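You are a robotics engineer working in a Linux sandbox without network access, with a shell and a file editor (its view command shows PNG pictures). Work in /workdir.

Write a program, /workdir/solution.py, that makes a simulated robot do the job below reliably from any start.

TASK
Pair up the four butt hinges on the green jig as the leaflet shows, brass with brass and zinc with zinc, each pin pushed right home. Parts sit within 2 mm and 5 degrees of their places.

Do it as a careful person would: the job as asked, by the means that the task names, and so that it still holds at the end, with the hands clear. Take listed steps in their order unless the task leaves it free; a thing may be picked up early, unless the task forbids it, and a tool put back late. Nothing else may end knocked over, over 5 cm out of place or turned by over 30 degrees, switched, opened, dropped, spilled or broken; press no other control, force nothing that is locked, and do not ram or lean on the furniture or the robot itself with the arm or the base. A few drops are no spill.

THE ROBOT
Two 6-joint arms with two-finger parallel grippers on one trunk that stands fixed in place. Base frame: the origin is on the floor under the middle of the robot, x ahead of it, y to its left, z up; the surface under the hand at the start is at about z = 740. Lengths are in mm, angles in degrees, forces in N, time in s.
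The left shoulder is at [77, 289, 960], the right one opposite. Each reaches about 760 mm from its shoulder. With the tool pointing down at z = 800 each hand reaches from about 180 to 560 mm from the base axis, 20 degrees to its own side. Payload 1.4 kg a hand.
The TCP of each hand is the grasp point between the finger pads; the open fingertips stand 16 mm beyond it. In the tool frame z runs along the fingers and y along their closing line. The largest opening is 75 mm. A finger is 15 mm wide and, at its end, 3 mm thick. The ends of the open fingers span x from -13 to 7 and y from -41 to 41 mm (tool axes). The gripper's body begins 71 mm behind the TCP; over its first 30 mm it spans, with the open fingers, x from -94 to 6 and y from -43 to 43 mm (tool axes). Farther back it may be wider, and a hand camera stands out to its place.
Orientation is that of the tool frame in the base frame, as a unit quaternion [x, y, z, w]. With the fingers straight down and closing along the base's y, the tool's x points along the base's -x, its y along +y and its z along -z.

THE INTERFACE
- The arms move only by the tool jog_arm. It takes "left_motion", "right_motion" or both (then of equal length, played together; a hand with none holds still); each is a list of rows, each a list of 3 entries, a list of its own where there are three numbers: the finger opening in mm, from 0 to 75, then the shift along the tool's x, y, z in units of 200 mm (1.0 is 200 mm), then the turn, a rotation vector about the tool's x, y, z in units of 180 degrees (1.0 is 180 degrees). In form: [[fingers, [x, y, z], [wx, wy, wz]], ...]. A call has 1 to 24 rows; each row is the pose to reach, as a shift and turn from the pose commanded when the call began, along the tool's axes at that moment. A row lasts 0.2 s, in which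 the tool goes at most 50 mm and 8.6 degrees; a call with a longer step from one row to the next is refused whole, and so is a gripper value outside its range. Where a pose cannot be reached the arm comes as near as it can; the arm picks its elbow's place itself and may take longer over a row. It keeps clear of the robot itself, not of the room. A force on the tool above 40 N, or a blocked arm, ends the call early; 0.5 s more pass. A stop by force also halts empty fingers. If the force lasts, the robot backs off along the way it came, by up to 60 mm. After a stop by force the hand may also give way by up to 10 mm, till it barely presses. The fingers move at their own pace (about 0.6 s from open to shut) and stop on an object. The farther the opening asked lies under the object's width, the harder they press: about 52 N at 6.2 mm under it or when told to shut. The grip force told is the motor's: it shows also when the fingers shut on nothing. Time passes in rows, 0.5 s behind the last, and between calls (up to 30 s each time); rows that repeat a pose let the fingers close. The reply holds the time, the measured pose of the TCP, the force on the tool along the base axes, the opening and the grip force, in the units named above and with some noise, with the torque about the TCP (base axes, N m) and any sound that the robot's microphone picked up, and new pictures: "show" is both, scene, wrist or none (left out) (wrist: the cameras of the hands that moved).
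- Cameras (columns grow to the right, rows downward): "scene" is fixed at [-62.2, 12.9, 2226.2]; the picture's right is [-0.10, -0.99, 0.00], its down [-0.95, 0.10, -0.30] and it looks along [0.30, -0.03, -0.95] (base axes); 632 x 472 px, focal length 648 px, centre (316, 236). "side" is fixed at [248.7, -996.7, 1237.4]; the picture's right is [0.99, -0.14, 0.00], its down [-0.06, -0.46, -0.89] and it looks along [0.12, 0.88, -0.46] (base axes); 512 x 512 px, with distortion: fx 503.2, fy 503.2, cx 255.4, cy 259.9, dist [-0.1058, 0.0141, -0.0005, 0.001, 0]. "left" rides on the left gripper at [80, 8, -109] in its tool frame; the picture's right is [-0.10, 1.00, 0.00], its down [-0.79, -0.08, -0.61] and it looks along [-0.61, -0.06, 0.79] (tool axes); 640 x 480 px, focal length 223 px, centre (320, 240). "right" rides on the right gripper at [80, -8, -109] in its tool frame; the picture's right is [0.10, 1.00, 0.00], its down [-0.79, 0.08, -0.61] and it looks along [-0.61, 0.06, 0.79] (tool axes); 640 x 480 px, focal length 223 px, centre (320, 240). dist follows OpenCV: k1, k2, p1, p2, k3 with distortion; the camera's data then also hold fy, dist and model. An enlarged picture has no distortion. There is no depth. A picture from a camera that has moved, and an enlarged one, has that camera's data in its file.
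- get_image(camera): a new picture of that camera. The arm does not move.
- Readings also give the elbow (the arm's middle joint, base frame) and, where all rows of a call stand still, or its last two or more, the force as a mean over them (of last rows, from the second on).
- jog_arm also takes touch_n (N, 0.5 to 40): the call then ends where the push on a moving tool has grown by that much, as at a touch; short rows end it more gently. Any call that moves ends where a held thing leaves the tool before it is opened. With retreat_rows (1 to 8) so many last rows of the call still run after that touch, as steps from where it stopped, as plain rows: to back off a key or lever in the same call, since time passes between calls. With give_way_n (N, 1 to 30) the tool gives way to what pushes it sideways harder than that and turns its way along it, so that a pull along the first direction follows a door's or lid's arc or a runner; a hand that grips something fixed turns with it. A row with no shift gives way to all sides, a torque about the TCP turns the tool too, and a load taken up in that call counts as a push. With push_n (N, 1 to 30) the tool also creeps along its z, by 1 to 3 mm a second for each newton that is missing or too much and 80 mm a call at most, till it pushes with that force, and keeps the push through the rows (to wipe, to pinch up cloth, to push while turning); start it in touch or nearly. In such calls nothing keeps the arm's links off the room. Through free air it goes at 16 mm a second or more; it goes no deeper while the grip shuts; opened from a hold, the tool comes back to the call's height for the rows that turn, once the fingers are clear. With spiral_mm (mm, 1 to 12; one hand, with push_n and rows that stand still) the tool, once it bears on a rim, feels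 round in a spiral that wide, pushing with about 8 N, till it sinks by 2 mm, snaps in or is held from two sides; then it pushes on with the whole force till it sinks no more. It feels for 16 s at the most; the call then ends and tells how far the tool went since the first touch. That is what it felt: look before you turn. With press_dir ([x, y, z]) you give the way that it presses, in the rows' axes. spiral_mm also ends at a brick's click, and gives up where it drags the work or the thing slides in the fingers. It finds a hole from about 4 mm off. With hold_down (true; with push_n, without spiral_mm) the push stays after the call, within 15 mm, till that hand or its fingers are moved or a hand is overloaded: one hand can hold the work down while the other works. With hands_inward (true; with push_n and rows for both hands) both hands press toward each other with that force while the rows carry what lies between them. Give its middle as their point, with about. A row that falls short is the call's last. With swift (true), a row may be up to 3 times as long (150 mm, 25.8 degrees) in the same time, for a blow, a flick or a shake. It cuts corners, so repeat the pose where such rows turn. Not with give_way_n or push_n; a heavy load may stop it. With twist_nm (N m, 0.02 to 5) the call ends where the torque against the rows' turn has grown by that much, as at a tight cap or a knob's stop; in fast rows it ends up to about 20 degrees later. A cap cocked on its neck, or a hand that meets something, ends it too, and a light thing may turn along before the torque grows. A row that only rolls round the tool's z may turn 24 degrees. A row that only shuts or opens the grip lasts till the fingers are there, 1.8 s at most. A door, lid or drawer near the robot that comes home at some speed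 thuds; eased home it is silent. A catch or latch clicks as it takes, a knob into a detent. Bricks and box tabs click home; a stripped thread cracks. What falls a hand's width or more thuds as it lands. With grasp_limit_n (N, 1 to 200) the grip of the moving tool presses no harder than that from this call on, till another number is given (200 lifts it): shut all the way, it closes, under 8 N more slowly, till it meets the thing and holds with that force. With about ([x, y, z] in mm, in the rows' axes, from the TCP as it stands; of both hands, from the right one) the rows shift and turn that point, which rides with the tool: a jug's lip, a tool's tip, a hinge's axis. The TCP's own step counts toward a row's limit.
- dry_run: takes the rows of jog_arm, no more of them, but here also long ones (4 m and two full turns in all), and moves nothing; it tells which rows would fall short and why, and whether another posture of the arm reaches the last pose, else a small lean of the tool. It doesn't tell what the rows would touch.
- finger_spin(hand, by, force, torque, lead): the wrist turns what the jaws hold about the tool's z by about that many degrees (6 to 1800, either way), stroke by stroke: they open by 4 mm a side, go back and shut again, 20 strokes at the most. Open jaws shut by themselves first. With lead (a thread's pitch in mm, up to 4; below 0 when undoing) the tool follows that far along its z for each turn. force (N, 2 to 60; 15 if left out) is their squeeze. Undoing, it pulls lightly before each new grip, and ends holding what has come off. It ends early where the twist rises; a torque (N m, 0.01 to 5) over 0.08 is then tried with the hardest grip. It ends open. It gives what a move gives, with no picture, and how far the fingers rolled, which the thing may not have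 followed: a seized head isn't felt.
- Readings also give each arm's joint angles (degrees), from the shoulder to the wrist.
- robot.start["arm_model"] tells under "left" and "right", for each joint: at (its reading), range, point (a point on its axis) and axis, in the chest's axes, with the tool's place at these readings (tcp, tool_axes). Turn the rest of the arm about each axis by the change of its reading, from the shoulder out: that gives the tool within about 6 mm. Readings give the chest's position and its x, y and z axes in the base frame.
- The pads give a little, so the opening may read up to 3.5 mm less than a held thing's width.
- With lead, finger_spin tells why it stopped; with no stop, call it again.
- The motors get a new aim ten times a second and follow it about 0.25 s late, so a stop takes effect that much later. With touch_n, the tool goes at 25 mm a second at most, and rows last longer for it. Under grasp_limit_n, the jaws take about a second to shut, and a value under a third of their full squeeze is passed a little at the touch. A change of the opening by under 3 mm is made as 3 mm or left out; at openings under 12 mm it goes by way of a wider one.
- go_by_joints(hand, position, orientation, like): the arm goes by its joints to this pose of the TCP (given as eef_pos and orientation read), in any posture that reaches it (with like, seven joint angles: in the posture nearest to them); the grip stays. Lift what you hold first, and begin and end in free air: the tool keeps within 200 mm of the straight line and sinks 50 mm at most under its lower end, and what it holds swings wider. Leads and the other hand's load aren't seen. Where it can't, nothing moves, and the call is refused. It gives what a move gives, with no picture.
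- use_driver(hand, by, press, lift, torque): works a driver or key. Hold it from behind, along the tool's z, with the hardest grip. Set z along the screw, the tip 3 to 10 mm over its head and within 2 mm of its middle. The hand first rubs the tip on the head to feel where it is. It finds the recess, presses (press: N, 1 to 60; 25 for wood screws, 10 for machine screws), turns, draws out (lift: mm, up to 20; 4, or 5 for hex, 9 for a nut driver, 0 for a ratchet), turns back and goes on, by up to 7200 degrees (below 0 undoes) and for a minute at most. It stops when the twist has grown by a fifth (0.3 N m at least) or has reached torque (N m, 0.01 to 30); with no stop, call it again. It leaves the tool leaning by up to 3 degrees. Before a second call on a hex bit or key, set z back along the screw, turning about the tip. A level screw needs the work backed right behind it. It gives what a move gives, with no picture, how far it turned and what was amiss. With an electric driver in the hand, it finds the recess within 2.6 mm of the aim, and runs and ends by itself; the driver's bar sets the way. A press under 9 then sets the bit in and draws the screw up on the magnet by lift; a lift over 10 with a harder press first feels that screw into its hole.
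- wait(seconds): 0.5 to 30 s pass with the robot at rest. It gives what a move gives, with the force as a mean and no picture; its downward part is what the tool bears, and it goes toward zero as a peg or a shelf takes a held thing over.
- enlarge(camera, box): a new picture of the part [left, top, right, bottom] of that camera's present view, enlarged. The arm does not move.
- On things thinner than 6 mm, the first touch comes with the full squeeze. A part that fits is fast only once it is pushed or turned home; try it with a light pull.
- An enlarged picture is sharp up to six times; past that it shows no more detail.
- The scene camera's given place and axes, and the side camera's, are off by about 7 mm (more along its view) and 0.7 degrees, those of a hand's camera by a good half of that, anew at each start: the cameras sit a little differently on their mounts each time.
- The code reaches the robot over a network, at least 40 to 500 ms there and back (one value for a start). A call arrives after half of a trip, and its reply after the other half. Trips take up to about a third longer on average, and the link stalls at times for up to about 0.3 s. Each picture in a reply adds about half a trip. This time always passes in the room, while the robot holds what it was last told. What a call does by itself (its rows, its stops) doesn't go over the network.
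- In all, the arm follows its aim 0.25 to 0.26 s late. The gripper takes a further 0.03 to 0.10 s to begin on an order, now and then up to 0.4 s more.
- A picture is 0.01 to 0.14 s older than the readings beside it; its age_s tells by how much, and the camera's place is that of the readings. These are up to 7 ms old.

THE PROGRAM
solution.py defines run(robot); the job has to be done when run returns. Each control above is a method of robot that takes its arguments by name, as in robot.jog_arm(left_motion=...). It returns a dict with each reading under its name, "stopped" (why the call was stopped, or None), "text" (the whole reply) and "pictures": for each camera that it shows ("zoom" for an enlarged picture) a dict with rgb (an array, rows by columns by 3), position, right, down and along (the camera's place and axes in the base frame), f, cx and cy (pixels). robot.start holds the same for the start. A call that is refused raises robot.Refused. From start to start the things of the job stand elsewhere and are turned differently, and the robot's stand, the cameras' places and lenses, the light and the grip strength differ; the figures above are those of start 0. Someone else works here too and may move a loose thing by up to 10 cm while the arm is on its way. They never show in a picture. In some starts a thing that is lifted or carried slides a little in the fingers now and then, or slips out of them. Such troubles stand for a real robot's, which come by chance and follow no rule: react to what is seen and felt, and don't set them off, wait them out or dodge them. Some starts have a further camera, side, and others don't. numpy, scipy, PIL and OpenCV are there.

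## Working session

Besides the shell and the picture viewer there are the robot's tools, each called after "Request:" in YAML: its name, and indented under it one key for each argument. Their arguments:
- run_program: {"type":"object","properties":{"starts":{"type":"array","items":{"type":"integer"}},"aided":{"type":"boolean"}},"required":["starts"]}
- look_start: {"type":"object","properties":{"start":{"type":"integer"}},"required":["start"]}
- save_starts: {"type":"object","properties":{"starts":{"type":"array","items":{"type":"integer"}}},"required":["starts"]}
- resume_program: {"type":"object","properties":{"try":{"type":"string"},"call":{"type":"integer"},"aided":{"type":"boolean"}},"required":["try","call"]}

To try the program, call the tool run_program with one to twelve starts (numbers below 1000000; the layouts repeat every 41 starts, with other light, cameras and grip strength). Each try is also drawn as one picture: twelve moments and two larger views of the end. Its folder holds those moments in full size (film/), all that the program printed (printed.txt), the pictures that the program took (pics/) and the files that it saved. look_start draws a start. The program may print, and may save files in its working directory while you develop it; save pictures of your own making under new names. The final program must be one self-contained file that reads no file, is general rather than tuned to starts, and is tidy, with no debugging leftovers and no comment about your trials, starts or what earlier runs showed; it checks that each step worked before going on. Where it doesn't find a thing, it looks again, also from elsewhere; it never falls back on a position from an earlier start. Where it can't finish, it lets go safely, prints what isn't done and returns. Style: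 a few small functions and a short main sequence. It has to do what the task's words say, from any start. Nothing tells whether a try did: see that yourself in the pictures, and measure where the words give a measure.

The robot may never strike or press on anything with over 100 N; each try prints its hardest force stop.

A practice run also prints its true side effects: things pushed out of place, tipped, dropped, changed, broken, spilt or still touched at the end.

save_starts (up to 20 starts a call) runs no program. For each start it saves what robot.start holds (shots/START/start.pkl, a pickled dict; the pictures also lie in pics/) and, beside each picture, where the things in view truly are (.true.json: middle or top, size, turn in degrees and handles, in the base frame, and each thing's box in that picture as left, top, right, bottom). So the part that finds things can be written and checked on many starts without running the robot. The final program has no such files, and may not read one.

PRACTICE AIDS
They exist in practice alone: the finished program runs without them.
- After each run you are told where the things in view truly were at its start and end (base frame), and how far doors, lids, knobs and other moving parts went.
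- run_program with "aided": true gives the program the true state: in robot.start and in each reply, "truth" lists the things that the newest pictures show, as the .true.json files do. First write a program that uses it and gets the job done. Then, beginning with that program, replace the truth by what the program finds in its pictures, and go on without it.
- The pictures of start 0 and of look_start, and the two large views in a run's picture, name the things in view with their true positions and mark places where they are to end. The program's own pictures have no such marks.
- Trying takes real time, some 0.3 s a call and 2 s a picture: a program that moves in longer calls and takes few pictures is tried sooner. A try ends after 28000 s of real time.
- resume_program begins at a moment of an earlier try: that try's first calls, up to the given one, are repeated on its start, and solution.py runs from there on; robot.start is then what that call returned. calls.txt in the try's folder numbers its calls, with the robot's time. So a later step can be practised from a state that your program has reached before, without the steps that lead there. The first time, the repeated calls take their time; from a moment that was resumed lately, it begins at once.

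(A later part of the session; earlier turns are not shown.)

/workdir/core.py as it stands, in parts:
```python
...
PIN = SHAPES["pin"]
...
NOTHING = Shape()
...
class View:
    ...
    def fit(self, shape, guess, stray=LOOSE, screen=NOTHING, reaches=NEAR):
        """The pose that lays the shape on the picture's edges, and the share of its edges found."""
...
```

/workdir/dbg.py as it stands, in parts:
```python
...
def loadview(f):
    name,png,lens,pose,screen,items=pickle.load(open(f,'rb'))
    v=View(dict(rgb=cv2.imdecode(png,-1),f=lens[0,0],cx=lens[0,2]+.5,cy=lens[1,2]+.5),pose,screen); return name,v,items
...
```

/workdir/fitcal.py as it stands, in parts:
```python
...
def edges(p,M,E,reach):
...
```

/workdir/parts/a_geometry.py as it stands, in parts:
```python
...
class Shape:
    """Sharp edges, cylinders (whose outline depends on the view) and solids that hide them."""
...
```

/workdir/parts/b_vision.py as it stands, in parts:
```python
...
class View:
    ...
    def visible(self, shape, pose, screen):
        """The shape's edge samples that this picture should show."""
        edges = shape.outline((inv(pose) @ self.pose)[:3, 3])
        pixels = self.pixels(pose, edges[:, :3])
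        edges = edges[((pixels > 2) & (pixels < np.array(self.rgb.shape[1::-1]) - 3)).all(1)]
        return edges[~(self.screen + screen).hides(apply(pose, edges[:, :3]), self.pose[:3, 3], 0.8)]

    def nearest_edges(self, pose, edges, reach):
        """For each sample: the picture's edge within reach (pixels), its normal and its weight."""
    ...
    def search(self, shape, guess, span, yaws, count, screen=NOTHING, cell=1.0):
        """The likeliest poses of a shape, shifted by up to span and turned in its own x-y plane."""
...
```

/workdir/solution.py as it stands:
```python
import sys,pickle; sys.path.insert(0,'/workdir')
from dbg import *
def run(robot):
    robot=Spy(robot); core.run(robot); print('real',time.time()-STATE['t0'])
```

View /workdir/m1.png

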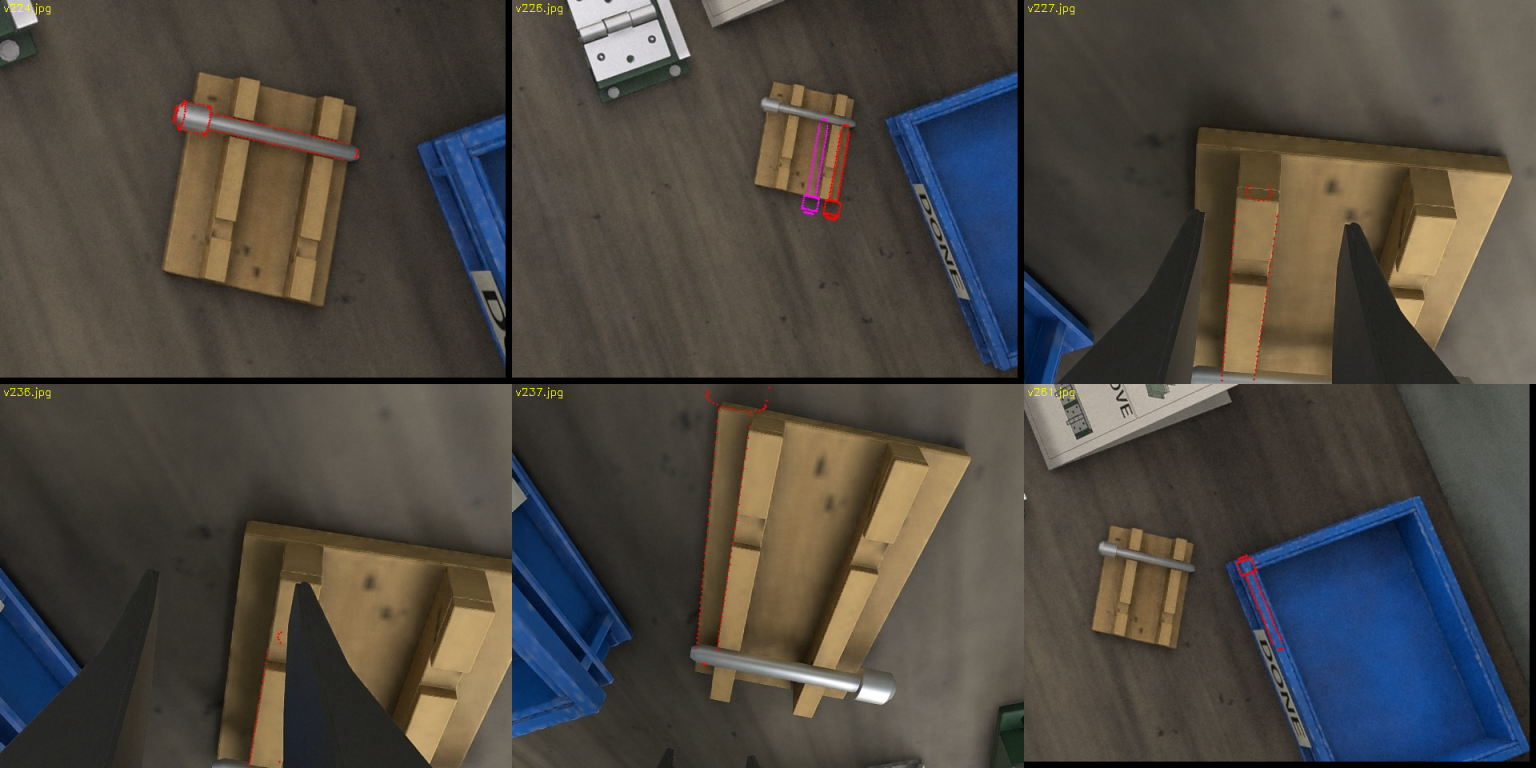

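View /workdir/m.png

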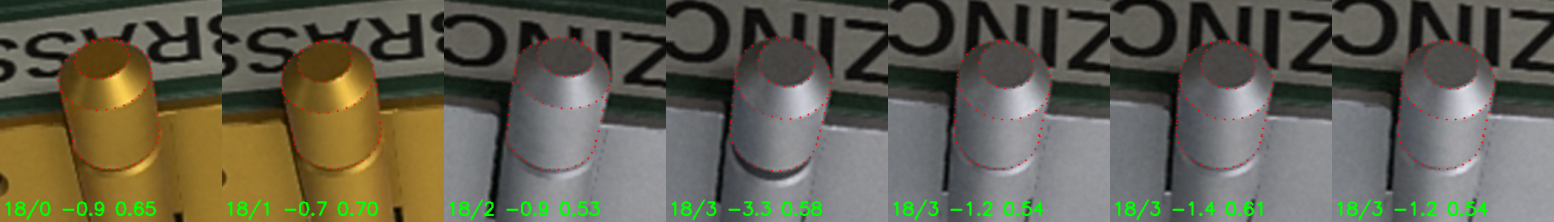

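```bash
cd /workdir && cat > z23.py <<'E'
import sys,glob,re,numpy as np
R=[]
for pat in sys.argv[1:]:
  for d in sorted(glob.glob('runs/%s*'%pat)):
    kind=None; prev=None; k=0
    for l in open(d+'/out.txt'):
        w=l.split()
        if len(w)<3: continue
        if w[2]=='=====': kind=w[3]; n=int(w[4]); prev=None; k=0
        if w[2]=='plan': tilt=float(re.search(r'p(-?\d+)',l[l.index('('):]).group(1))
        if w[2]=='home' and kind=='one':
            v=[float(x) for x in re.findall(r'-?\d+\.\d',l[l.index('('):l.index(')')])]
            if prev is not None and k>=2 and abs(prev[0])<=.7 and abs(prev[1])<=1.1 and abs(prev[2]-18)<=3 and v[2]<14.7:
                R.append([int(d.split('start')[1]),n,tilt,*prev[:4],*v[:3]]); prev=None; k=0
            elif v[2]>14.7: prev=v; k+=1
R=np.array(R); ok=R[:,9]<12
np.set_printoptions(precision=1,suppress=True,linewidth=200,threshold=10000)
print(len(R),ok.sum())
for lo,hi in((-.75,-.35),(-.35,-.05),(-.05,.25),(.25,.75)):
    m=(R[:,3]>lo)&(R[:,3]<hi); print('x',lo,hi,m.sum(),'through',(m&ok).sum(),'near',(m&~ok&(R[:,7]<0)).sum(),'far',(m&~ok&(R[:,7]>0)).sum())
for lo,hi in((14.9,17),(17,18.5),(18.5,19.5),(19.5,21.1)):
    m=(R[:,5]>lo)&(R[:,5]<=hi); print('z',lo,hi,m.sum(),'through',(m&ok).sum(),'near',(m&~ok&(R[:,7]<0)).sum(),'far',(m&~ok&(R[:,7]>0)).sum())
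for n in range(4):
    m=R[:,1]==n; print('st',n,m.sum(),(m&ok).sum())
print(R[~ok])
E
python3 z23.py 017 019 022
```

```text
123 67
x -0.75 -0.35 23 through 14 near 8 far 1
x -0.35 -0.05 25 through 13 near 11 far 1
x -0.05 0.25 27 through 16 near 8 far 2
x 0.25 0.75 48 through 24 near 17 far 7
z 14.9 17 23 through 16 near 4 far 3
z 17 18.5 58 through 31 near 18 far 8
z 18.5 19.5 31 through 15 near 16 far 0
z 19.5 21.1 11 through 5 near 6 far 0
st 0 34 16
st 1 32 19
st 2 23 17
st 3 34 15
[[ 2.   3.  15.  -0.1 -0.2 17.1 -0.1  0.5  0.2 14.6]
 [ 4.   0.  15.   0.3  0.2 18.   0.1 -1.1  0.6 14. ]
 [ 4.   1.  10.   0.2  0.3 15.9 -0.1  0.9 -0.7 14.2]
 [ 4.   1.  10.   0.3  0.2 19.6 -0.1 -0.5 -0.2 13.7]
 [ 4.   1.  10.  -0.2 -0.1 17.1 -0.  -0.9 -0.  14.3]
 [ 4.   3.  15.   0.5 -1.  17.   0.2  1.  -0.3 14.4]
 [ 9.   0.  15.  -0.3  0.1 18.   0.1 -1.2 -1.  14.4]
 [ 9.   2.  15.  -0.  -0.2 17.8 -0.2 -0.9 -0.  14.1]
 [11.   0.  15.  -0.2 -0.5 18.8 -0.  -1.1 -1.  14.1]
 [11.   0.  15.   0.1 -0.4 19.1  0.  -0.8 -1.5 13.5]
 [11.   0.  15.  -0.5 -0.4 18.4 -0.1 -0.8 -0.5 14.4]
 [11.   0.  15.  -0.2  0.4 18.9  0.1 -1.1  0.4 14.4]
 [11.   0.  15.   0.6  0.9 17.6 -0.   1.8 -0.6 13.6]
 [11.   0.  15.  -0.1  0.1 19.3 -0.  -1.7 -0.1 14.3]
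 [11.   0.  15.   0.2  0.2 17.2 -0.3 -1.2  0.1 14.2]
 [11.   1.  15.   0.6  0.7 17.9  0.3  1.8  0.1 14.4]
 [11.   1.  15.   0.6  0.1 17.  -0.2  1.7 -0.4 14.5]
 [12.   3.  15.  -0.2 -0.5 16.7 -0.3 -0.8 -1.1 13.9]
 [12.   3.  15.   0.5 -0.3 18.3  0.1 -0.9 -0.7 14.1]
 [13.   2.  15.   0.5 -0.8 19.4  0.1 -1.2 -0.5 14.5]
 [13.   2.  15.  -0.4 -1.  18.1 -0.   1.2 -0.4 14.3]
 [13.   3.  15.   0.5 -0.6 18.8 -0.  -1.3 -0.6 14.4]
 [ 5.   0.  15.   0.1  0.9 18.6  0.1 -0.7 -2.  13.6]
 [ 5.   0.  15.   0.6 -0.2 18.6  0.1 -0.1 -1.1 12.8]
 [ 5.   3.  10.  -0.5  0.4 18.5  0.1 -1.2  0.3 14.6]
 [ 5.   3.  10.  -0.2  0.5 18.6 -0.  -0.8  0.3 14. ]
 [ 5.   3.  10.   0.4 -0.7 19.1  0.  -0.7 -0.9 13.9]
 [ 5.   3.  10.   0.6  0.5 20.   0.  -0.8 -1.8 13.6]
 [ 5.   3.  10.  -0.7  0.2 17.6  0.1 -1.4 -0.  14.6]
 [ 5.   3.  10.   0.7 -0.5 19.4  0.3 -0.7 -0.4 13.9]
 [ 6.   1.  15.  -0.1  0.2 19.9  0.1 -0.8 -1.1 13.8]
 [ 6.   2.  15.   0.2 -0.  17.8 -0.3 -0.8  0.1 14. ]
 [ 7.   0.  15.  -0.   0.6 18.1 -0.1 -1.1  0.9 14.5]
 [ 7.   0.  15.   0.2  0.9 18.1 -0.  -0.  -0.7 12.8]
 [ 7.   2.  25.   0.7 -0.5 18.3 -0.  -1.6 -0.7 14.6]
 [ 7.   3.  15.  -0.3  0.4 18.8  0.1 -0.9  0.6 14.2]
 [12.   0.  15.   0.2 -0.1 18.6 -0.1 -0.5 -0.7 13.8]
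 [12.   3.  15.   0.3 -0.1 18.  -0.1 -0.7 -1.3 13.4]
 [14.   3.  15.   0.6 -0.4 18.8  0.2 -1.  -1.6 13.8]
 [14.   3.  15.   0.3  0.2 17.3 -0.1  0.4  0.4 14.6]
 [14.   3.  15.   0.1 -1.  18.3  0.  -1.4 -0.8 14.6]
 [15.   1.  15.  -0.5 -0.7 18.4  0.  -1.1 -3.4 13.6]
 [15.   1.  15.   0.1 -0.5 18.  -0.   0.8 -3.8 14.1]
 [15.   1.  15.  -0.3 -0.6 18.8 -0.2 -1.5 -0.3 14.6]
 [15.   1.  15.   0.5 -0.9 20.  -0.1 -0.8 -1.1 13.7]
 [16.   0.  15.  -0.1 -0.2 16.9 -0.  -1.1 -2.  14. ]
 [17.   1.  15.  -0.4  0.2 20.8  0.  -1.3  0.6 14.6]
 [18.   3.  20.  -0.5 -0.1 18.8  0.1 -1.1 -0.4 14.2]
 [19.   0.   0.   0.6 -0.4 18.5  0.1  1.3 -1.3 13.6]
 [19.   0.   0.   0.5  0.2 18.4 -0.   1.1 -0.9 13.4]
 [19.   0.   0.   0.6 -0.9 16.9 -0.  -0.4 -0.7 13.2]
 [19.   1.   0.   0.3 -0.8 16.9 -0.  -1.4 -0.3 13.9]
 [19.   1.   0.  -0.6 -0.4 17.8 -0.4 -0.4 -0.7 12.2]
 [19.   2.  15.   0.6 -0.1 18.5 -0.1 -0.8 -0.9 14. ]
 [ 8.   3.  15.   0.7  0.7 20.2 -0.  -1.  -0.6 14.2]
 [ 8.   3.  15.  -0.5  0.6 17.4 -0.4 -1.2  0.4 14.5]]
```

```bash
cd /workdir && cat > z24.py <<'E'
from dbg import *
import glob
HEAD=Shape([PIN.edges[PIN.edges[:,0]<10]],PIN.rods[:1],PIN.solids)
HEAD2=Shape([PIN.edges[PIN.edges[:,0]<-10]],PIN.rods[:1],PIN.solids)
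FIX=(.3,.3,.3,.1,.1,.1)
out=[]
for d in sorted(glob.glob('runs/018*')+glob.glob('runs/019*')+glob.glob('runs/022*')):
    part=None
    for l in open(d+'/out.txt'):
        w=l.split()
        if len(w)<4: continue
        if w[2]=='=====': part=(w[3],int(w[4]))
        if w[2] in('locate','parts','strays') and part[0]=='pin':
            _,v,it=loadview(d+'/v%03d.pkl'%int(w[3][1:]))
            for _,pose,_ in it[:2]:
                s=[v.fit(sh,pose,FIX,reaches=(.8,))[1] for sh in (PIN,HEAD,HEAD2)]
                e=v.visible(PIN,pose,NOTHING); sc=v.lens[0,0]/norm((pose-v.pose)[:3,3])
                st=v.nearest_edges(pose,e,2.5)[2] if len(e) else np.zeros(1)
                print(d[5:],w[2],w[3],'z%.0f'%pose[2,3],'%.2f %.2f %.2f'%tuple(s),'str %.2f'%st.mean(),'px %.1f'%sc)
E
python3 z24.py > z24.txt; grep locate z24.txt | sort -k6,6n | head -60; echo; grep parts z24.txt | grep z766 | sort -k6,6n | head -14; echo; grep -v z766 z24.txt | grep -v locate | sort -k6,6nr | head -20
```

```text
019_start10 locate #176 z768 0.77 0.00 0.00 str 0.62 px 3.8
019_start10 locate #177 z788 0.75 0.00 0.00 str 0.62 px 4.0
019_start10 locate #181 z779 0.72 0.00 0.00 str 0.61 px 4.0
019_start10 locate #185 z776 0.69 0.00 0.00 str 0.57 px 3.9
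019_start10 locate #186 z792 0.57 0.00 0.00 str 0.47 px 4.0
022_start8 locate #227 z789 0.73 0.00 0.00 str 0.66 px 4.7
022_start8 locate #229 z804 0.64 0.00 0.00 str 0.63 px 4.7
022_start8 locate #236 z777 0.70 0.00 0.00 str 0.65 px 4.0
022_start8 locate #245 z799 0.68 0.00 0.00 str 0.69 px 5.0
022_start8 locate #253 z795 0.78 0.00 0.00 str 0.69 px 5.0
022_start8 locate #268 z797 0.70 0.00 0.00 str 0.66 px 5.2
022_start15 locate #261 z747 0.40 0.15 0.00 str 0.31 px 3.5
022_start8 locate #254 z807 0.51 0.16 0.11 str 0.44 px 2.8
019_start10 locate #178 z795 0.55 0.20 0.22 str 0.44 px 4.6
019_start10 locate #182 z795 0.49 0.20 0.20 str 0.43 px 5.5
022_start8 locate #246 z806 0.52 0.22 0.15 str 0.50 px 2.7
022_start8 locate #269 z806 0.51 0.22 0.15 str 0.47 px 2.8
022_start8 locate #228 z788 0.59 0.23 0.16 str 0.52 px 2.7
022_start8 locate #237 z782 0.75 0.25 0.00 str 0.67 px 3.7
018_start3 locate #286 z762 0.46 0.41 0.38 str 0.42 px 4.6
018_start1 locate #466 z789 0.52 0.52 0.58 str 0.53 px 4.1
019_start11 locate #260 z763 0.71 0.53 0.47 str 0.57 px 7.5
022_start8 locate #238 z761 0.51 0.55 0.72 str 0.44 px 4.4
018_start1 locate #465 z763 0.53 0.59 0.31 str 0.54 px 4.3
022_start18 locate #155 z765 0.69 0.59 0.54 str 0.60 px 7.6
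018_start1 locate #464 z751 0.56 0.63 0.43 str 0.55 px 4.1
018_start1 locate #467 z765 0.46 0.63 0.30 str 0.43 px 4.1
019_start6 locate #265 z767 0.73 0.63 0.63 str 0.59 px 4.9
019_start6 locate #227 z767 0.75 0.68 0.69 str 0.61 px 5.1
018_start1 locate #413 z764 0.76 0.73 0.75 str 0.67 px 5.0
022_start8 locate #194 z764 0.76 0.73 0.76 str 0.66 px 7.6
019_start6 locate #228 z766 0.76 0.74 0.75 str 0.66 px 7.7
022_start14 locate #171 z768 0.78 0.74 0.77 str 0.67 px 7.7
022_start14 locate #186 z767 0.77 0.74 0.80 str 0.65 px 4.9
022_start14 locate #204 z766 0.80 0.74 0.76 str 0.69 px 4.8
022_start15 locate #282 z772 0.81 0.74 0.71 str 0.68 px 4.9
018_start1 locate #406 z764 0.79 0.75 0.75 str 0.71 px 4.9
019_start11 locate #220 z764 0.78 0.75 0.76 str 0.66 px 7.7
022_start12 locate #176 z768 0.75 0.75 0.79 str 0.69 px 5.0
022_start14 locate #220 z766 0.83 0.75 0.75 str 0.68 px 4.7
022_start15 locate #216 z767 0.80 0.75 0.79 str 0.70 px 4.9
022_start16 locate #157 z769 0.81 0.75 0.75 str 0.70 px 7.7
019_start10 locate #159 z764 0.79 0.76 0.80 str 0.67 px 4.8
019_start10 locate #206 z765 0.83 0.76 0.76 str 0.68 px 4.9
019_start11 locate #237 z764 0.78 0.76 0.77 str 0.68 px 4.9
022_start14 locate #170 z768 0.78 0.76 0.78 str 0.64 px 4.9
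022_start14 locate #187 z767 0.75 0.76 0.75 str 0.66 px 7.7
018_start1 locate #407 z764 0.83 0.77 0.76 str 0.73 px 7.7
018_start1 locate #414 z764 0.82 0.77 0.77 str 0.71 px 7.7
018_start3 locate #261 z767 0.83 0.77 0.77 str 0.68 px 5.0
019_start12 locate #173 z764 0.78 0.77 0.78 str 0.68 px 4.5
019_start5 locate #246 z767 0.80 0.77 0.84 str 0.67 px 4.5
019_start6 locate #266 z767 0.78 0.77 0.78 str 0.66 px 7.7
019_start7 locate #234 z769 0.84 0.77 0.76 str 0.71 px 7.7
022_start14 locate #221 z766 0.83 0.77 0.77 str 0.72 px 7.5
022_start17 locate #148 z765 0.76 0.77 0.76 str 0.64 px 7.7
022_start19 locate #248 z765 0.77 0.77 0.76 str 0.70 px 7.4
022_start19 locate #271 z765 0.77 0.77 0.79 str 0.65 px 4.7
022_start19 locate #289 z766 0.83 0.77 0.79 str 0.69 px 4.9
022_start19 locate #305 z766 0.83 0.77 0.79 str 0.70 px 4.9

019_start10 parts #190 z766 0.34 0.13 0.02 str 0.29 px 2.1
022_start16 parts #195 z766 0.45 0.14 0.23 str 0.38 px 2.4
018_start3 parts #237 z766 0.32 0.16 0.16 str 0.25 px 2.4
018_start3 parts #245 z766 0.31 0.19 0.21 str 0.24 px 2.4
018_start3 parts #213 z766 0.30 0.21 0.26 str 0.19 px 2.4
018_start3 parts #253 z766 0.31 0.23 0.34 str 0.24 px 2.4
018_start3 parts #229 z766 0.32 0.29 0.32 str 0.25 px 2.4
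018_start1 parts #497 z766 0.34 0.30 0.31 str 0.31 px 1.8
018_start1 parts #515 z766 0.35 0.31 0.31 str 0.30 px 1.8
018_start1 parts #521 z766 0.33 0.31 0.30 str 0.31 px 1.8
018_start1 parts #527 z766 0.35 0.31 0.31 str 0.31 px 1.8
018_start1 parts #503 z766 0.36 0.32 0.28 str 0.32 px 1.8
018_start1 parts #509 z766 0.36 0.35 0.34 str 0.31 px 1.8
022_start8 parts #242 z766 0.46 0.35 0.26 str 0.44 px 2.5

018_start3 parts #306 z780 0.71 0.65 0.57 str 0.69 px 1.6
018_start3 parts #294 z780 0.71 0.64 0.56 str 0.69 px 1.6
018_start3 parts #300 z780 0.70 0.64 0.56 str 0.69 px 1.6
018_start3 parts #312 z780 0.70 0.64 0.56 str 0.69 px 1.6
019_start10 parts #196 z747 0.55 0.62 0.49 str 0.53 px 1.2
018_start1 parts #463 z780 0.49 0.60 0.53 str 0.44 px 1.3
018_start1 parts #432 z780 0.63 0.59 0.67 str 0.68 px 1.2
018_start3 parts #288 z780 0.67 0.57 0.45 str 0.70 px 1.6
018_start3 parts #290 z746 0.43 0.57 0.76 str 0.38 px 1.4
018_start1 parts #511 z746 0.52 0.56 0.86 str 0.54 px 1.2
018_start3 parts #294 z780 0.58 0.56 0.76 str 0.65 px 1.6
018_start3 parts #306 z780 0.58 0.56 0.76 str 0.65 px 1.6
018_start3 parts #312 z780 0.58 0.56 0.76 str 0.65 px 1.6
018_start1 parts #429 z780 0.52 0.55 0.42 str 0.57 px 1.3
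018_start1 parts #469 z780 0.59 0.55 0.68 str 0.62 px 1.2
018_start3 parts #300 z780 0.58 0.55 0.75 str 0.65 px 1.6
018_start3 parts #266 z746 0.38 0.54 0.53 str 0.43 px 1.4
018_start3 parts #302 z746 0.42 0.54 0.75 str 0.39 px 1.4
018_start1 parts #433 z746 0.42 0.53 0.74 str 0.43 px 1.2
018_start1 parts #437 z746 0.55 0.53 0.55 str 0.62 px 1.4
```

```bash
cd /workdir && cat > seq.py <<'E'
import sys,glob,re
want=sys.argv[1]
for pat in sys.argv[2:]:
  for d in sorted(glob.glob('runs/%s*'%pat)):
    s=None
    for l in list(open(d+'/out.txt'))+['0 0 ===== x 0']:
        w=l.split()
        if len(w)<3: continue
        if w[2]=='=====':
            if s and low>2: print(s)
            s='%s %s:'%(d[14:],w[4]) if w[3]==want else None; low=0
        if w[2]=='home' and s:
            v=[float(x) for x in re.findall(r'-?\d+\.\d',l[l.index('('):l.index(')')])]
            if v[2]<(14.7 if want=='one' else 6.5): s+=' (%.1f,%.1f,%.1f)'%tuple(v[:3]); low+=1
            else: s+='.'
E
python3 seq.py one 022; python3 seq.py two 022; ls runs/021_start11; cat runs/021_start11/solution.py 2>/dev/null | head -50
```

```text
12 0:... (-0.5,-0.7,13.8) (-0.4,0.3,0.4) (-0.3,-0.6,-1.9)
12 3:....... (-0.7,-1.3,13.4) (-0.3,-1.3,13.1) (-0.1,-0.0,0.2) (-0.4,-1.1,-1.2)
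14 3:.... (-1.0,-1.6,13.8) (-0.1,-2.6,4.3)... (0.4,0.4,14.6) (0.8,0.4,14.5) (1.1,0.4,14.3)... (-1.4,-0.8,14.6) (-1.2,-0.8,14.6) (-0.1,-0.0,-0.0) (-0.2,0.3,-1.2)
15 0:.... (0.0,-0.8,3.3) (0.6,-0.1,-0.3) (0.2,-0.1,-1.5)
15 1:.. (-1.1,-3.4,13.6).... (0.8,-3.8,14.1).... (-1.5,-0.3,14.6) (-1.3,-1.5,14.6)..... (-0.8,-1.1,13.7) (-1.8,-3.2,5.2). (-1.9,0.5,14.4). (3.7,-7.5,7.7)....... (1.5,-4.2,5.7).. (-0.3,0.0,1.0) (-0.7,-0.6,-1.0)
16 0:.... (-1.1,-2.0,14.0).... (-0.2,0.0,0.8) (-0.1,0.5,-1.8)
17 1:.. (-1.3,0.6,14.6) (-0.4,0.3,0.1) (-0.5,-0.9,-0.3)
17 2:... (-0.6,-0.3,3.8) (0.5,0.0,0.2) (-0.5,0.5,-0.5)
18 3:.. (-1.1,-0.4,14.2) (0.3,0.0,0.1) (-0.1,0.8,-1.0)
19 0:... (1.3,-1.3,13.6) (1.3,-1.4,13.6) (1.3,-1.3,13.5)....... (-1.9,-0.3,14.0) (-1.8,-0.3,13.9) (-1.8,-0.3,13.9).... (1.1,-0.9,13.4) (1.1,-1.1,13.2) (1.1,-0.9,13.4)... (-0.4,-0.7,13.2) (-0.4,-0.7,13.0) (-0.4,-0.7,13.0).... (0.1,-0.3,1.2) (0.1,0.2,-0.3)
19 1:... (-1.4,-0.3,13.9) (-1.4,-0.4,13.7) (-1.3,-0.5,13.7).. (-0.4,-0.7,12.2) (0.2,-0.4,0.8) (-0.3,0.0,-0.5)
19 2:....... (-2.2,-0.5,14.5).. (-0.8,-0.9,14.0) (0.6,-0.1,-0.1) (-1.5,1.2,-1.2)
8 1:...... (0.2,-3.1,4.6).. (0.2,-0.0,0.3) (-0.1,-0.7,0.6)
8 3:... (-1.0,-0.6,14.2) (1.0,2.0,12.1).... (-1.2,0.4,14.5) (-1.0,0.4,14.4) (1.0,-2.5,4.1).. (0.1,-0.3,0.7) (0.3,-0.5,-0.6)
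12 1:... (-3.0,2.2,5.6).. (0.0,0.2,0.2) (-0.4,-1.0,-2.3)
12 2:.. (-0.2,0.2,3.8) (-0.3,0.1,0.3) (-0.3,0.4,-1.5)
14 3:.... (-0.6,0.6,4.1) (-0.1,0.1,0.5) (-0.5,0.2,-0.4)
18 1:... (-2.9,0.7,5.9).. (-0.0,0.2,0.2) (-0.6,-0.2,-1.1)
18 2:. (0.0,-0.7,6.4)... (-0.7,-0.0,0.7) (-0.2,0.4,-1.6)
19 2:... (-1.0,-0.6,5.9).. (-0.3,0.2,0.5) (-0.5,0.0,-1.4)
8 0:.. (-2.3,0.2,5.4).. (-0.0,-0.1,0.3) (-0.4,-0.4,-0.7)
8 3:.. (-0.4,0.1,3.9) (-0.4,0.1,0.6) (-0.4,-0.4,-1.0)
calls.txt
film
film.png
out.txt
pics
printed.txt
solution.py
import sys,pickle; sys.path.insert(0,'/workdir')
from dbg import *
def sway(arm,forces):
    arm.play(arm.aim+arm.lead+np.array(forces)@arm.forward(arm.aim)[1][0,:3]/STIFFNESS)
def run(robot):
    robot=Spy(robot); STATE['keep']=False; STATE['pics']=False
    arms,bench=restore(robot,'/workdir/runs/019_start11/state109.pkl'); arm=arms[0]; kind,number='one',0
    core.log=lambda *a,**k:None
    part=next(candidates(arm,bench,kind,'brass',[bench.survey(1)]))
    held=fetch(arm,bench,part,arm.jig@station(number))
    arm.travel(arm.jig@station(number)@frame(z=40)@inv(held))
    rng=np.random.default_rng(0)
    def see(tag):
        nonlocal home,held
        home,held=observe(arm,bench,kind,number,held); e=inv(home)@arm.pose@held
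        print('  ',tag,P(e),end=''); return e[:3,3]
    home=arm.jig@station(number)
    for trial in range(28):
        dx=[-1.5,1.5,-.7,0][trial%4]
        for room in (7,0,0):
            arm.approach(home@frame(dx,0,18+room)@inv(held),(0,0,-1)); home,held=observe(arm,bench,kind,number,held,10)
        print('\nT',trial,dx,P(inv(home)@arm.pose@held),end='')
        arm.move(home@frame(dx)@inv(held),3.0,force=(0,0,-1.5)); e=see('down')
        for F in (2,4,7):
            if e[2]>1.5:
                f=-np.r_[e[:2],0]/norm(e[:2])*F
                if e[2]>8: f=np.array([-np.sign(e[0])*F,0,0])
                sway(arm,np.r_[np.linspace(0,1,5)[1:],1,.5,0][:,None]*f); e=see('sway%.0f'%F)
        arm.move(home@frame(z=20)@inv(held),4.0)
    withdraw(arm)
```

```bash
cd /workdir && sed -n 14,40p runs/020_start11/solution.py; sed 's/|y[^)]*)/)/g' runs/020_start11/out.txt; echo; sed 's/|y[^)]*)/)/g' runs/021_start11/out.txt
```

```text
        nonlocal home,held
        home,held=observe(arm,bench,kind,number,held); e=inv(home)@arm.pose@held
        print('  ',tag,P(e),end=''); return e[:3,3]
    home=arm.jig@station(number)
    for trial in range(22):
        dx=rng.choice([-1.5,1.5,0])
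        for room in (7,0,0):
            arm.approach(home@frame(dx,0,18+room)@inv(held),(0,0,-1)); home,held=observe(arm,bench,kind,number,held,10)
        print('\nT',trial,dx,P(inv(home)@arm.pose@held),end='')
        arm.move(home@frame(dx,0,9.5)@inv(held),3.0); e=see('z10')
        for F in (2,3.5):
            if e[2]>12:
                f=np.array([-np.sign(e[0]),0,0])*F
                sway(arm,np.r_[np.linspace(0,1,7)[1:],1,.5,0][:,None]*f); e=see('sway%.1f'%F)
        if e[2]<12:
            arm.move(home@inv(held),3.0,force=(0,0,-1.5)); e=see('down')
        arm.move(home@frame(z=20)@inv(held),4.0)
    withdraw(arm)

T 0 0.0 (0.6 -0.1 19.0)   z10 (-0.3 -0.2 10.1)   down (0.0 -0.2 0.5)
T 1 1.5 (2.9 0.4 18.9)   z10 (1.9 0.4 14.4)   sway2.0 (2.0 0.3 14.5)   sway3.5 (2.0 0.3 14.5)
T 2 1.5 (1.5 -0.3 18.2)   z10 (2.0 -0.4 14.4)   sway2.0 (2.1 -0.5 14.4)   sway3.5 (2.2 -0.5 14.4)
T 3 -1.5 (-0.9 0.1 18.9)   z10 (-1.0 -0.0 9.8)   down (0.0 -0.3 0.2)
T 4 -1.5 (-4.2 1.0 15.6)   z10 (-2.7 0.0 14.6)   sway2.0 (1.1 -0.8 10.1)   down (-0.0 -0.2 0.5)
T 5 -1.5 (-2.0 -0.2 17.7)   z10 (-1.7 -0.4 14.4)   sway2.0 (9.6 -1.6 14.1)   sway3.5 (7.7 -1.7 14.0)
T 6 -1.5 (0.5 0.6 18.8)   z10 (-0.8 0.3 14.4)   sway2.0 (-0.1 0.2 8.3)   down (-0.0 -0.2 0.2)
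T 7 -1.5 (-0.0 0.4 20.3)   z10 (-1.9 0.1 14.6)   sway2.0 (10.3 -0.5 14.3)   sway3.5 (7.6 -0.3 14.4)
T 8 -1.5 (-1.1 0.7 17.9)   z10 (-0.7 0.1 10.0)   down (0.0 -0.2 0.4)
T 9 0.0 (-3.2 -1.2 15.9)   z10 (-1.8 -1.6 14.5)   sway2.0 (1.4 -1.5 13.3)   sway3.5 (-0.1 -1.6 9.2)   down (0.7 -0.7 3.8)
T 10 1.5 (1.6 0.4 18.2)   z10 (1.1 -1.0 9.8)   down (0.1 -0.2 0.2)
T 11 0.0 (-0.2 0.0 16.8)   z10 (0.1 -0.1 10.7)   down (0.2 -0.3 0.1)
T 12 1.5 (1.3 -0.5 18.6)   z10 (2.0 -0.6 14.5)   sway2.0 (2.2 -0.7 14.4)   sway3.5 (2.2 -0.7 14.5)
T 13 1.5 (-0.5 -0.5 15.8)   z10 (-1.0 -0.9 9.2)   down (0.1 -0.3 0.0)
T 14 0.0 (-1.2 -0.1 14.7)   z10 (0.7 -0.2 11.1)   down (0.1 -0.2 0.0)
T 15 0.0 (0.2 -0.1 17.5)   z10 (-0.1 0.0 10.7)   down (-0.1 -0.1 0.4)
T 16 1.5 (2.3 0.7 19.4)   z10 (2.7 -0.4 14.5)   sway2.0 (2.7 -0.4 14.5)   sway3.5 (2.8 -0.5 14.5)
T 17 1.5 (1.4 -0.5 18.6)   z10 (1.8 -1.3 14.5)   sway2.0 (2.0 -1.4 14.5)   sway3.5 (2.1 -1.4 14.4)
T 18 1.5 (0.9 0.7 18.5)   z10 (1.5 -0.0 14.3)   sway2.0 (1.7 -0.0 14.4)   sway3.5 (2.2 -0.1 14.4)
T 19 0.0 (-0.3 -0.3 18.1)   z10 (-0.7 -0.3 10.0)   down (0.1 -0.2 0.4)
T 20 -1.5 (-1.8 1.7 17.3)   z10 (-1.0 -1.7 9.9)   down (0.2 -0.3 0.3)
T 21 0.0 (-1.2 -1.2 18.6)   z10 (-0.4 -1.4 8.9)   down (0.2 -0.3 0.1)

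T 0 -1.5 (-1.8 0.5 18.0)   down (-2.4 0.3 14.4)   sway2 (-2.1 0.2 14.4)   sway4 (16.0 -1.4 14.3)   sway7 (16.0 -1.6 14.1)
T 1 1.5 (-1.4 -0.4 15.5)   down (-1.9 -0.5 14.1)   sway2 (0.5 -0.4 3.4)   sway4 (0.1 -0.0 0.1)
T 2 -0.7 (-0.8 -0.6 18.5)   down (-0.5 -0.8 14.3)   sway2 (-0.4 -0.7 14.3)   sway4 (0.3 -0.1 3.7)   sway7 (0.1 -0.1 1.0)
T 3 0 (-0.6 1.1 17.2)   down (-0.1 0.0 0.7)
T 4 -1.5 (-1.1 -0.3 18.4)   down (-1.7 -0.7 14.7)   sway2 (1.3 -0.3 12.8)   sway4 (-0.0 -0.1 -0.0)
T 5 1.5 (0.4 0.4 17.0)   down (1.2 0.0 14.4)   sway2 (1.6 -0.0 14.4)   sway4 (1.9 -0.1 14.3)   sway7 (5.7 -0.5 14.3)
T 6 -0.7 (1.1 -0.5 18.7)   down (-1.1 -0.5 14.0)   sway2 (0.5 -0.1 -0.3)
T 7 0 (-1.5 0.1 17.0)   down (-0.8 -0.8 13.8)   sway2 (0.3 -0.1 2.1)   sway4 (0.2 -0.2 0.1)
T 8 -1.5 (-1.8 0.1 18.0)   down (-1.7 0.1 14.3)   sway2 (9.3 -1.0 14.0)   sway4 (9.1 -1.0 14.1)   sway7 (9.2 -1.0 14.1)
T 9 1.5 (1.9 0.2 17.2)   down (1.9 0.1 14.0)   sway2 (2.1 0.1 14.0)   sway4 (2.5 0.0 13.9)   sway7 (2.7 -0.1 13.9)
T 10 -0.7 (-1.6 0.2 18.1)   down (-1.4 0.1 14.2)   sway2 (0.5 -0.0 -0.4)
T 11 0 (1.7 -0.0 20.3)   down (2.1 -0.3 14.2)   sway2 (2.4 -0.3 14.2)   sway4 (2.7 -0.3 14.2)   sway7 (2.9 -0.4 14.1)
T 12 -1.5 (-2.6 0.9 16.6)   down (-1.1 0.6 14.4)   sway2 (0.2 -0.0 0.5)
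T 13 1.5 (0.0 0.5 16.9)   down (4.5 0.1 14.3)   sway2 (4.8 0.0 14.3)   sway4 (4.9 -0.0 14.3)   sway7 (5.0 -0.0 14.3)
T 14 -0.7 (-2.2 0.7 15.6)   down (-2.4 0.5 14.4)   sway2 (11.4 -1.1 14.2)   sway4 (11.4 -1.2 14.2)   sway7 (11.4 -1.2 14.2)
T 15 0 (-0.3 0.1 18.5)   down (0.2 -0.3 0.3)
T 16 -1.5 (-2.4 -0.8 15.3)   down (-2.4 -0.8 14.7)   sway2 (7.7 -1.3 14.3)   sway4 (7.8 -1.3 14.3)   sway7 (7.8 -1.3 14.3)
T 17 1.5 (2.3 0.9 18.2)   down (2.5 0.7 14.4)   sway2 (3.0 0.6 14.4)   sway4 (3.2 0.6 14.4)   sway7 (3.4 0.5 14.4)
T 18 -0.7 (0.3 -0.0 18.2)   down (-0.4 -0.5 8.8)   sway2 (0.6 -0.3 -0.1)
T 19 0 (-0.7 -0.8 16.6)   down (-1.3 -0.6 14.1)   sway2 (0.6 -0.4 2.7)   sway4 (-0.0 -0.0 -0.3)
T 20 -1.5 (-2.0 -1.4 17.6)   down (-1.1 -1.6 14.4)   sway2 (1.6 -2.0 13.4)   sway4 (1.6 -2.3 13.3)   sway7 (1.7 -2.4 13.1)
T 21 1.5 (2.0 -0.4 18.6)   down (2.0 -0.3 13.9)   sway2 (2.4 -0.3 14.0)   sway4 (2.7 -0.3 13.9)   sway7 (2.9 -0.4 13.9)
T 22 -0.7 (-2.1 0.7 16.6)   down (-0.7 0.1 14.0)   sway2 (7.8 -0.9 13.9)   sway4 (7.9 -0.9 13.9)   sway7 (7.8 -1.0 14.0)
T 23 0 (1.2 -0.7 18.8)   down (-0.6 -0.5 14.2)   sway2 (0.1 -0.1 -0.2)
T 24 -1.5 (-3.0 -0.1 17.7)   down (-1.6 -0.4 14.6)   sway2 (5.1 -1.2 14.3)   sway4 (5.1 -1.1 14.3)   sway7 (5.2 -1.1 14.2)
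T 25 1.5 (0.7 0.3 18.5)   down (0.0 -0.2 0.0)
T 26 -0.7 (-2.7 -0.1 15.3)   down (-2.8 -0.1 14.2)   sway2 (10.3 -1.7 14.1)   sway4 (10.5 -1.8 13.9)   sway7 (10.4 -1.8 13.9)
T 27 0 (0.3 0.3 17.5)   down (-0.9 0.1 14.2)   sway2 (0.4 -0.0 -0.3)
```

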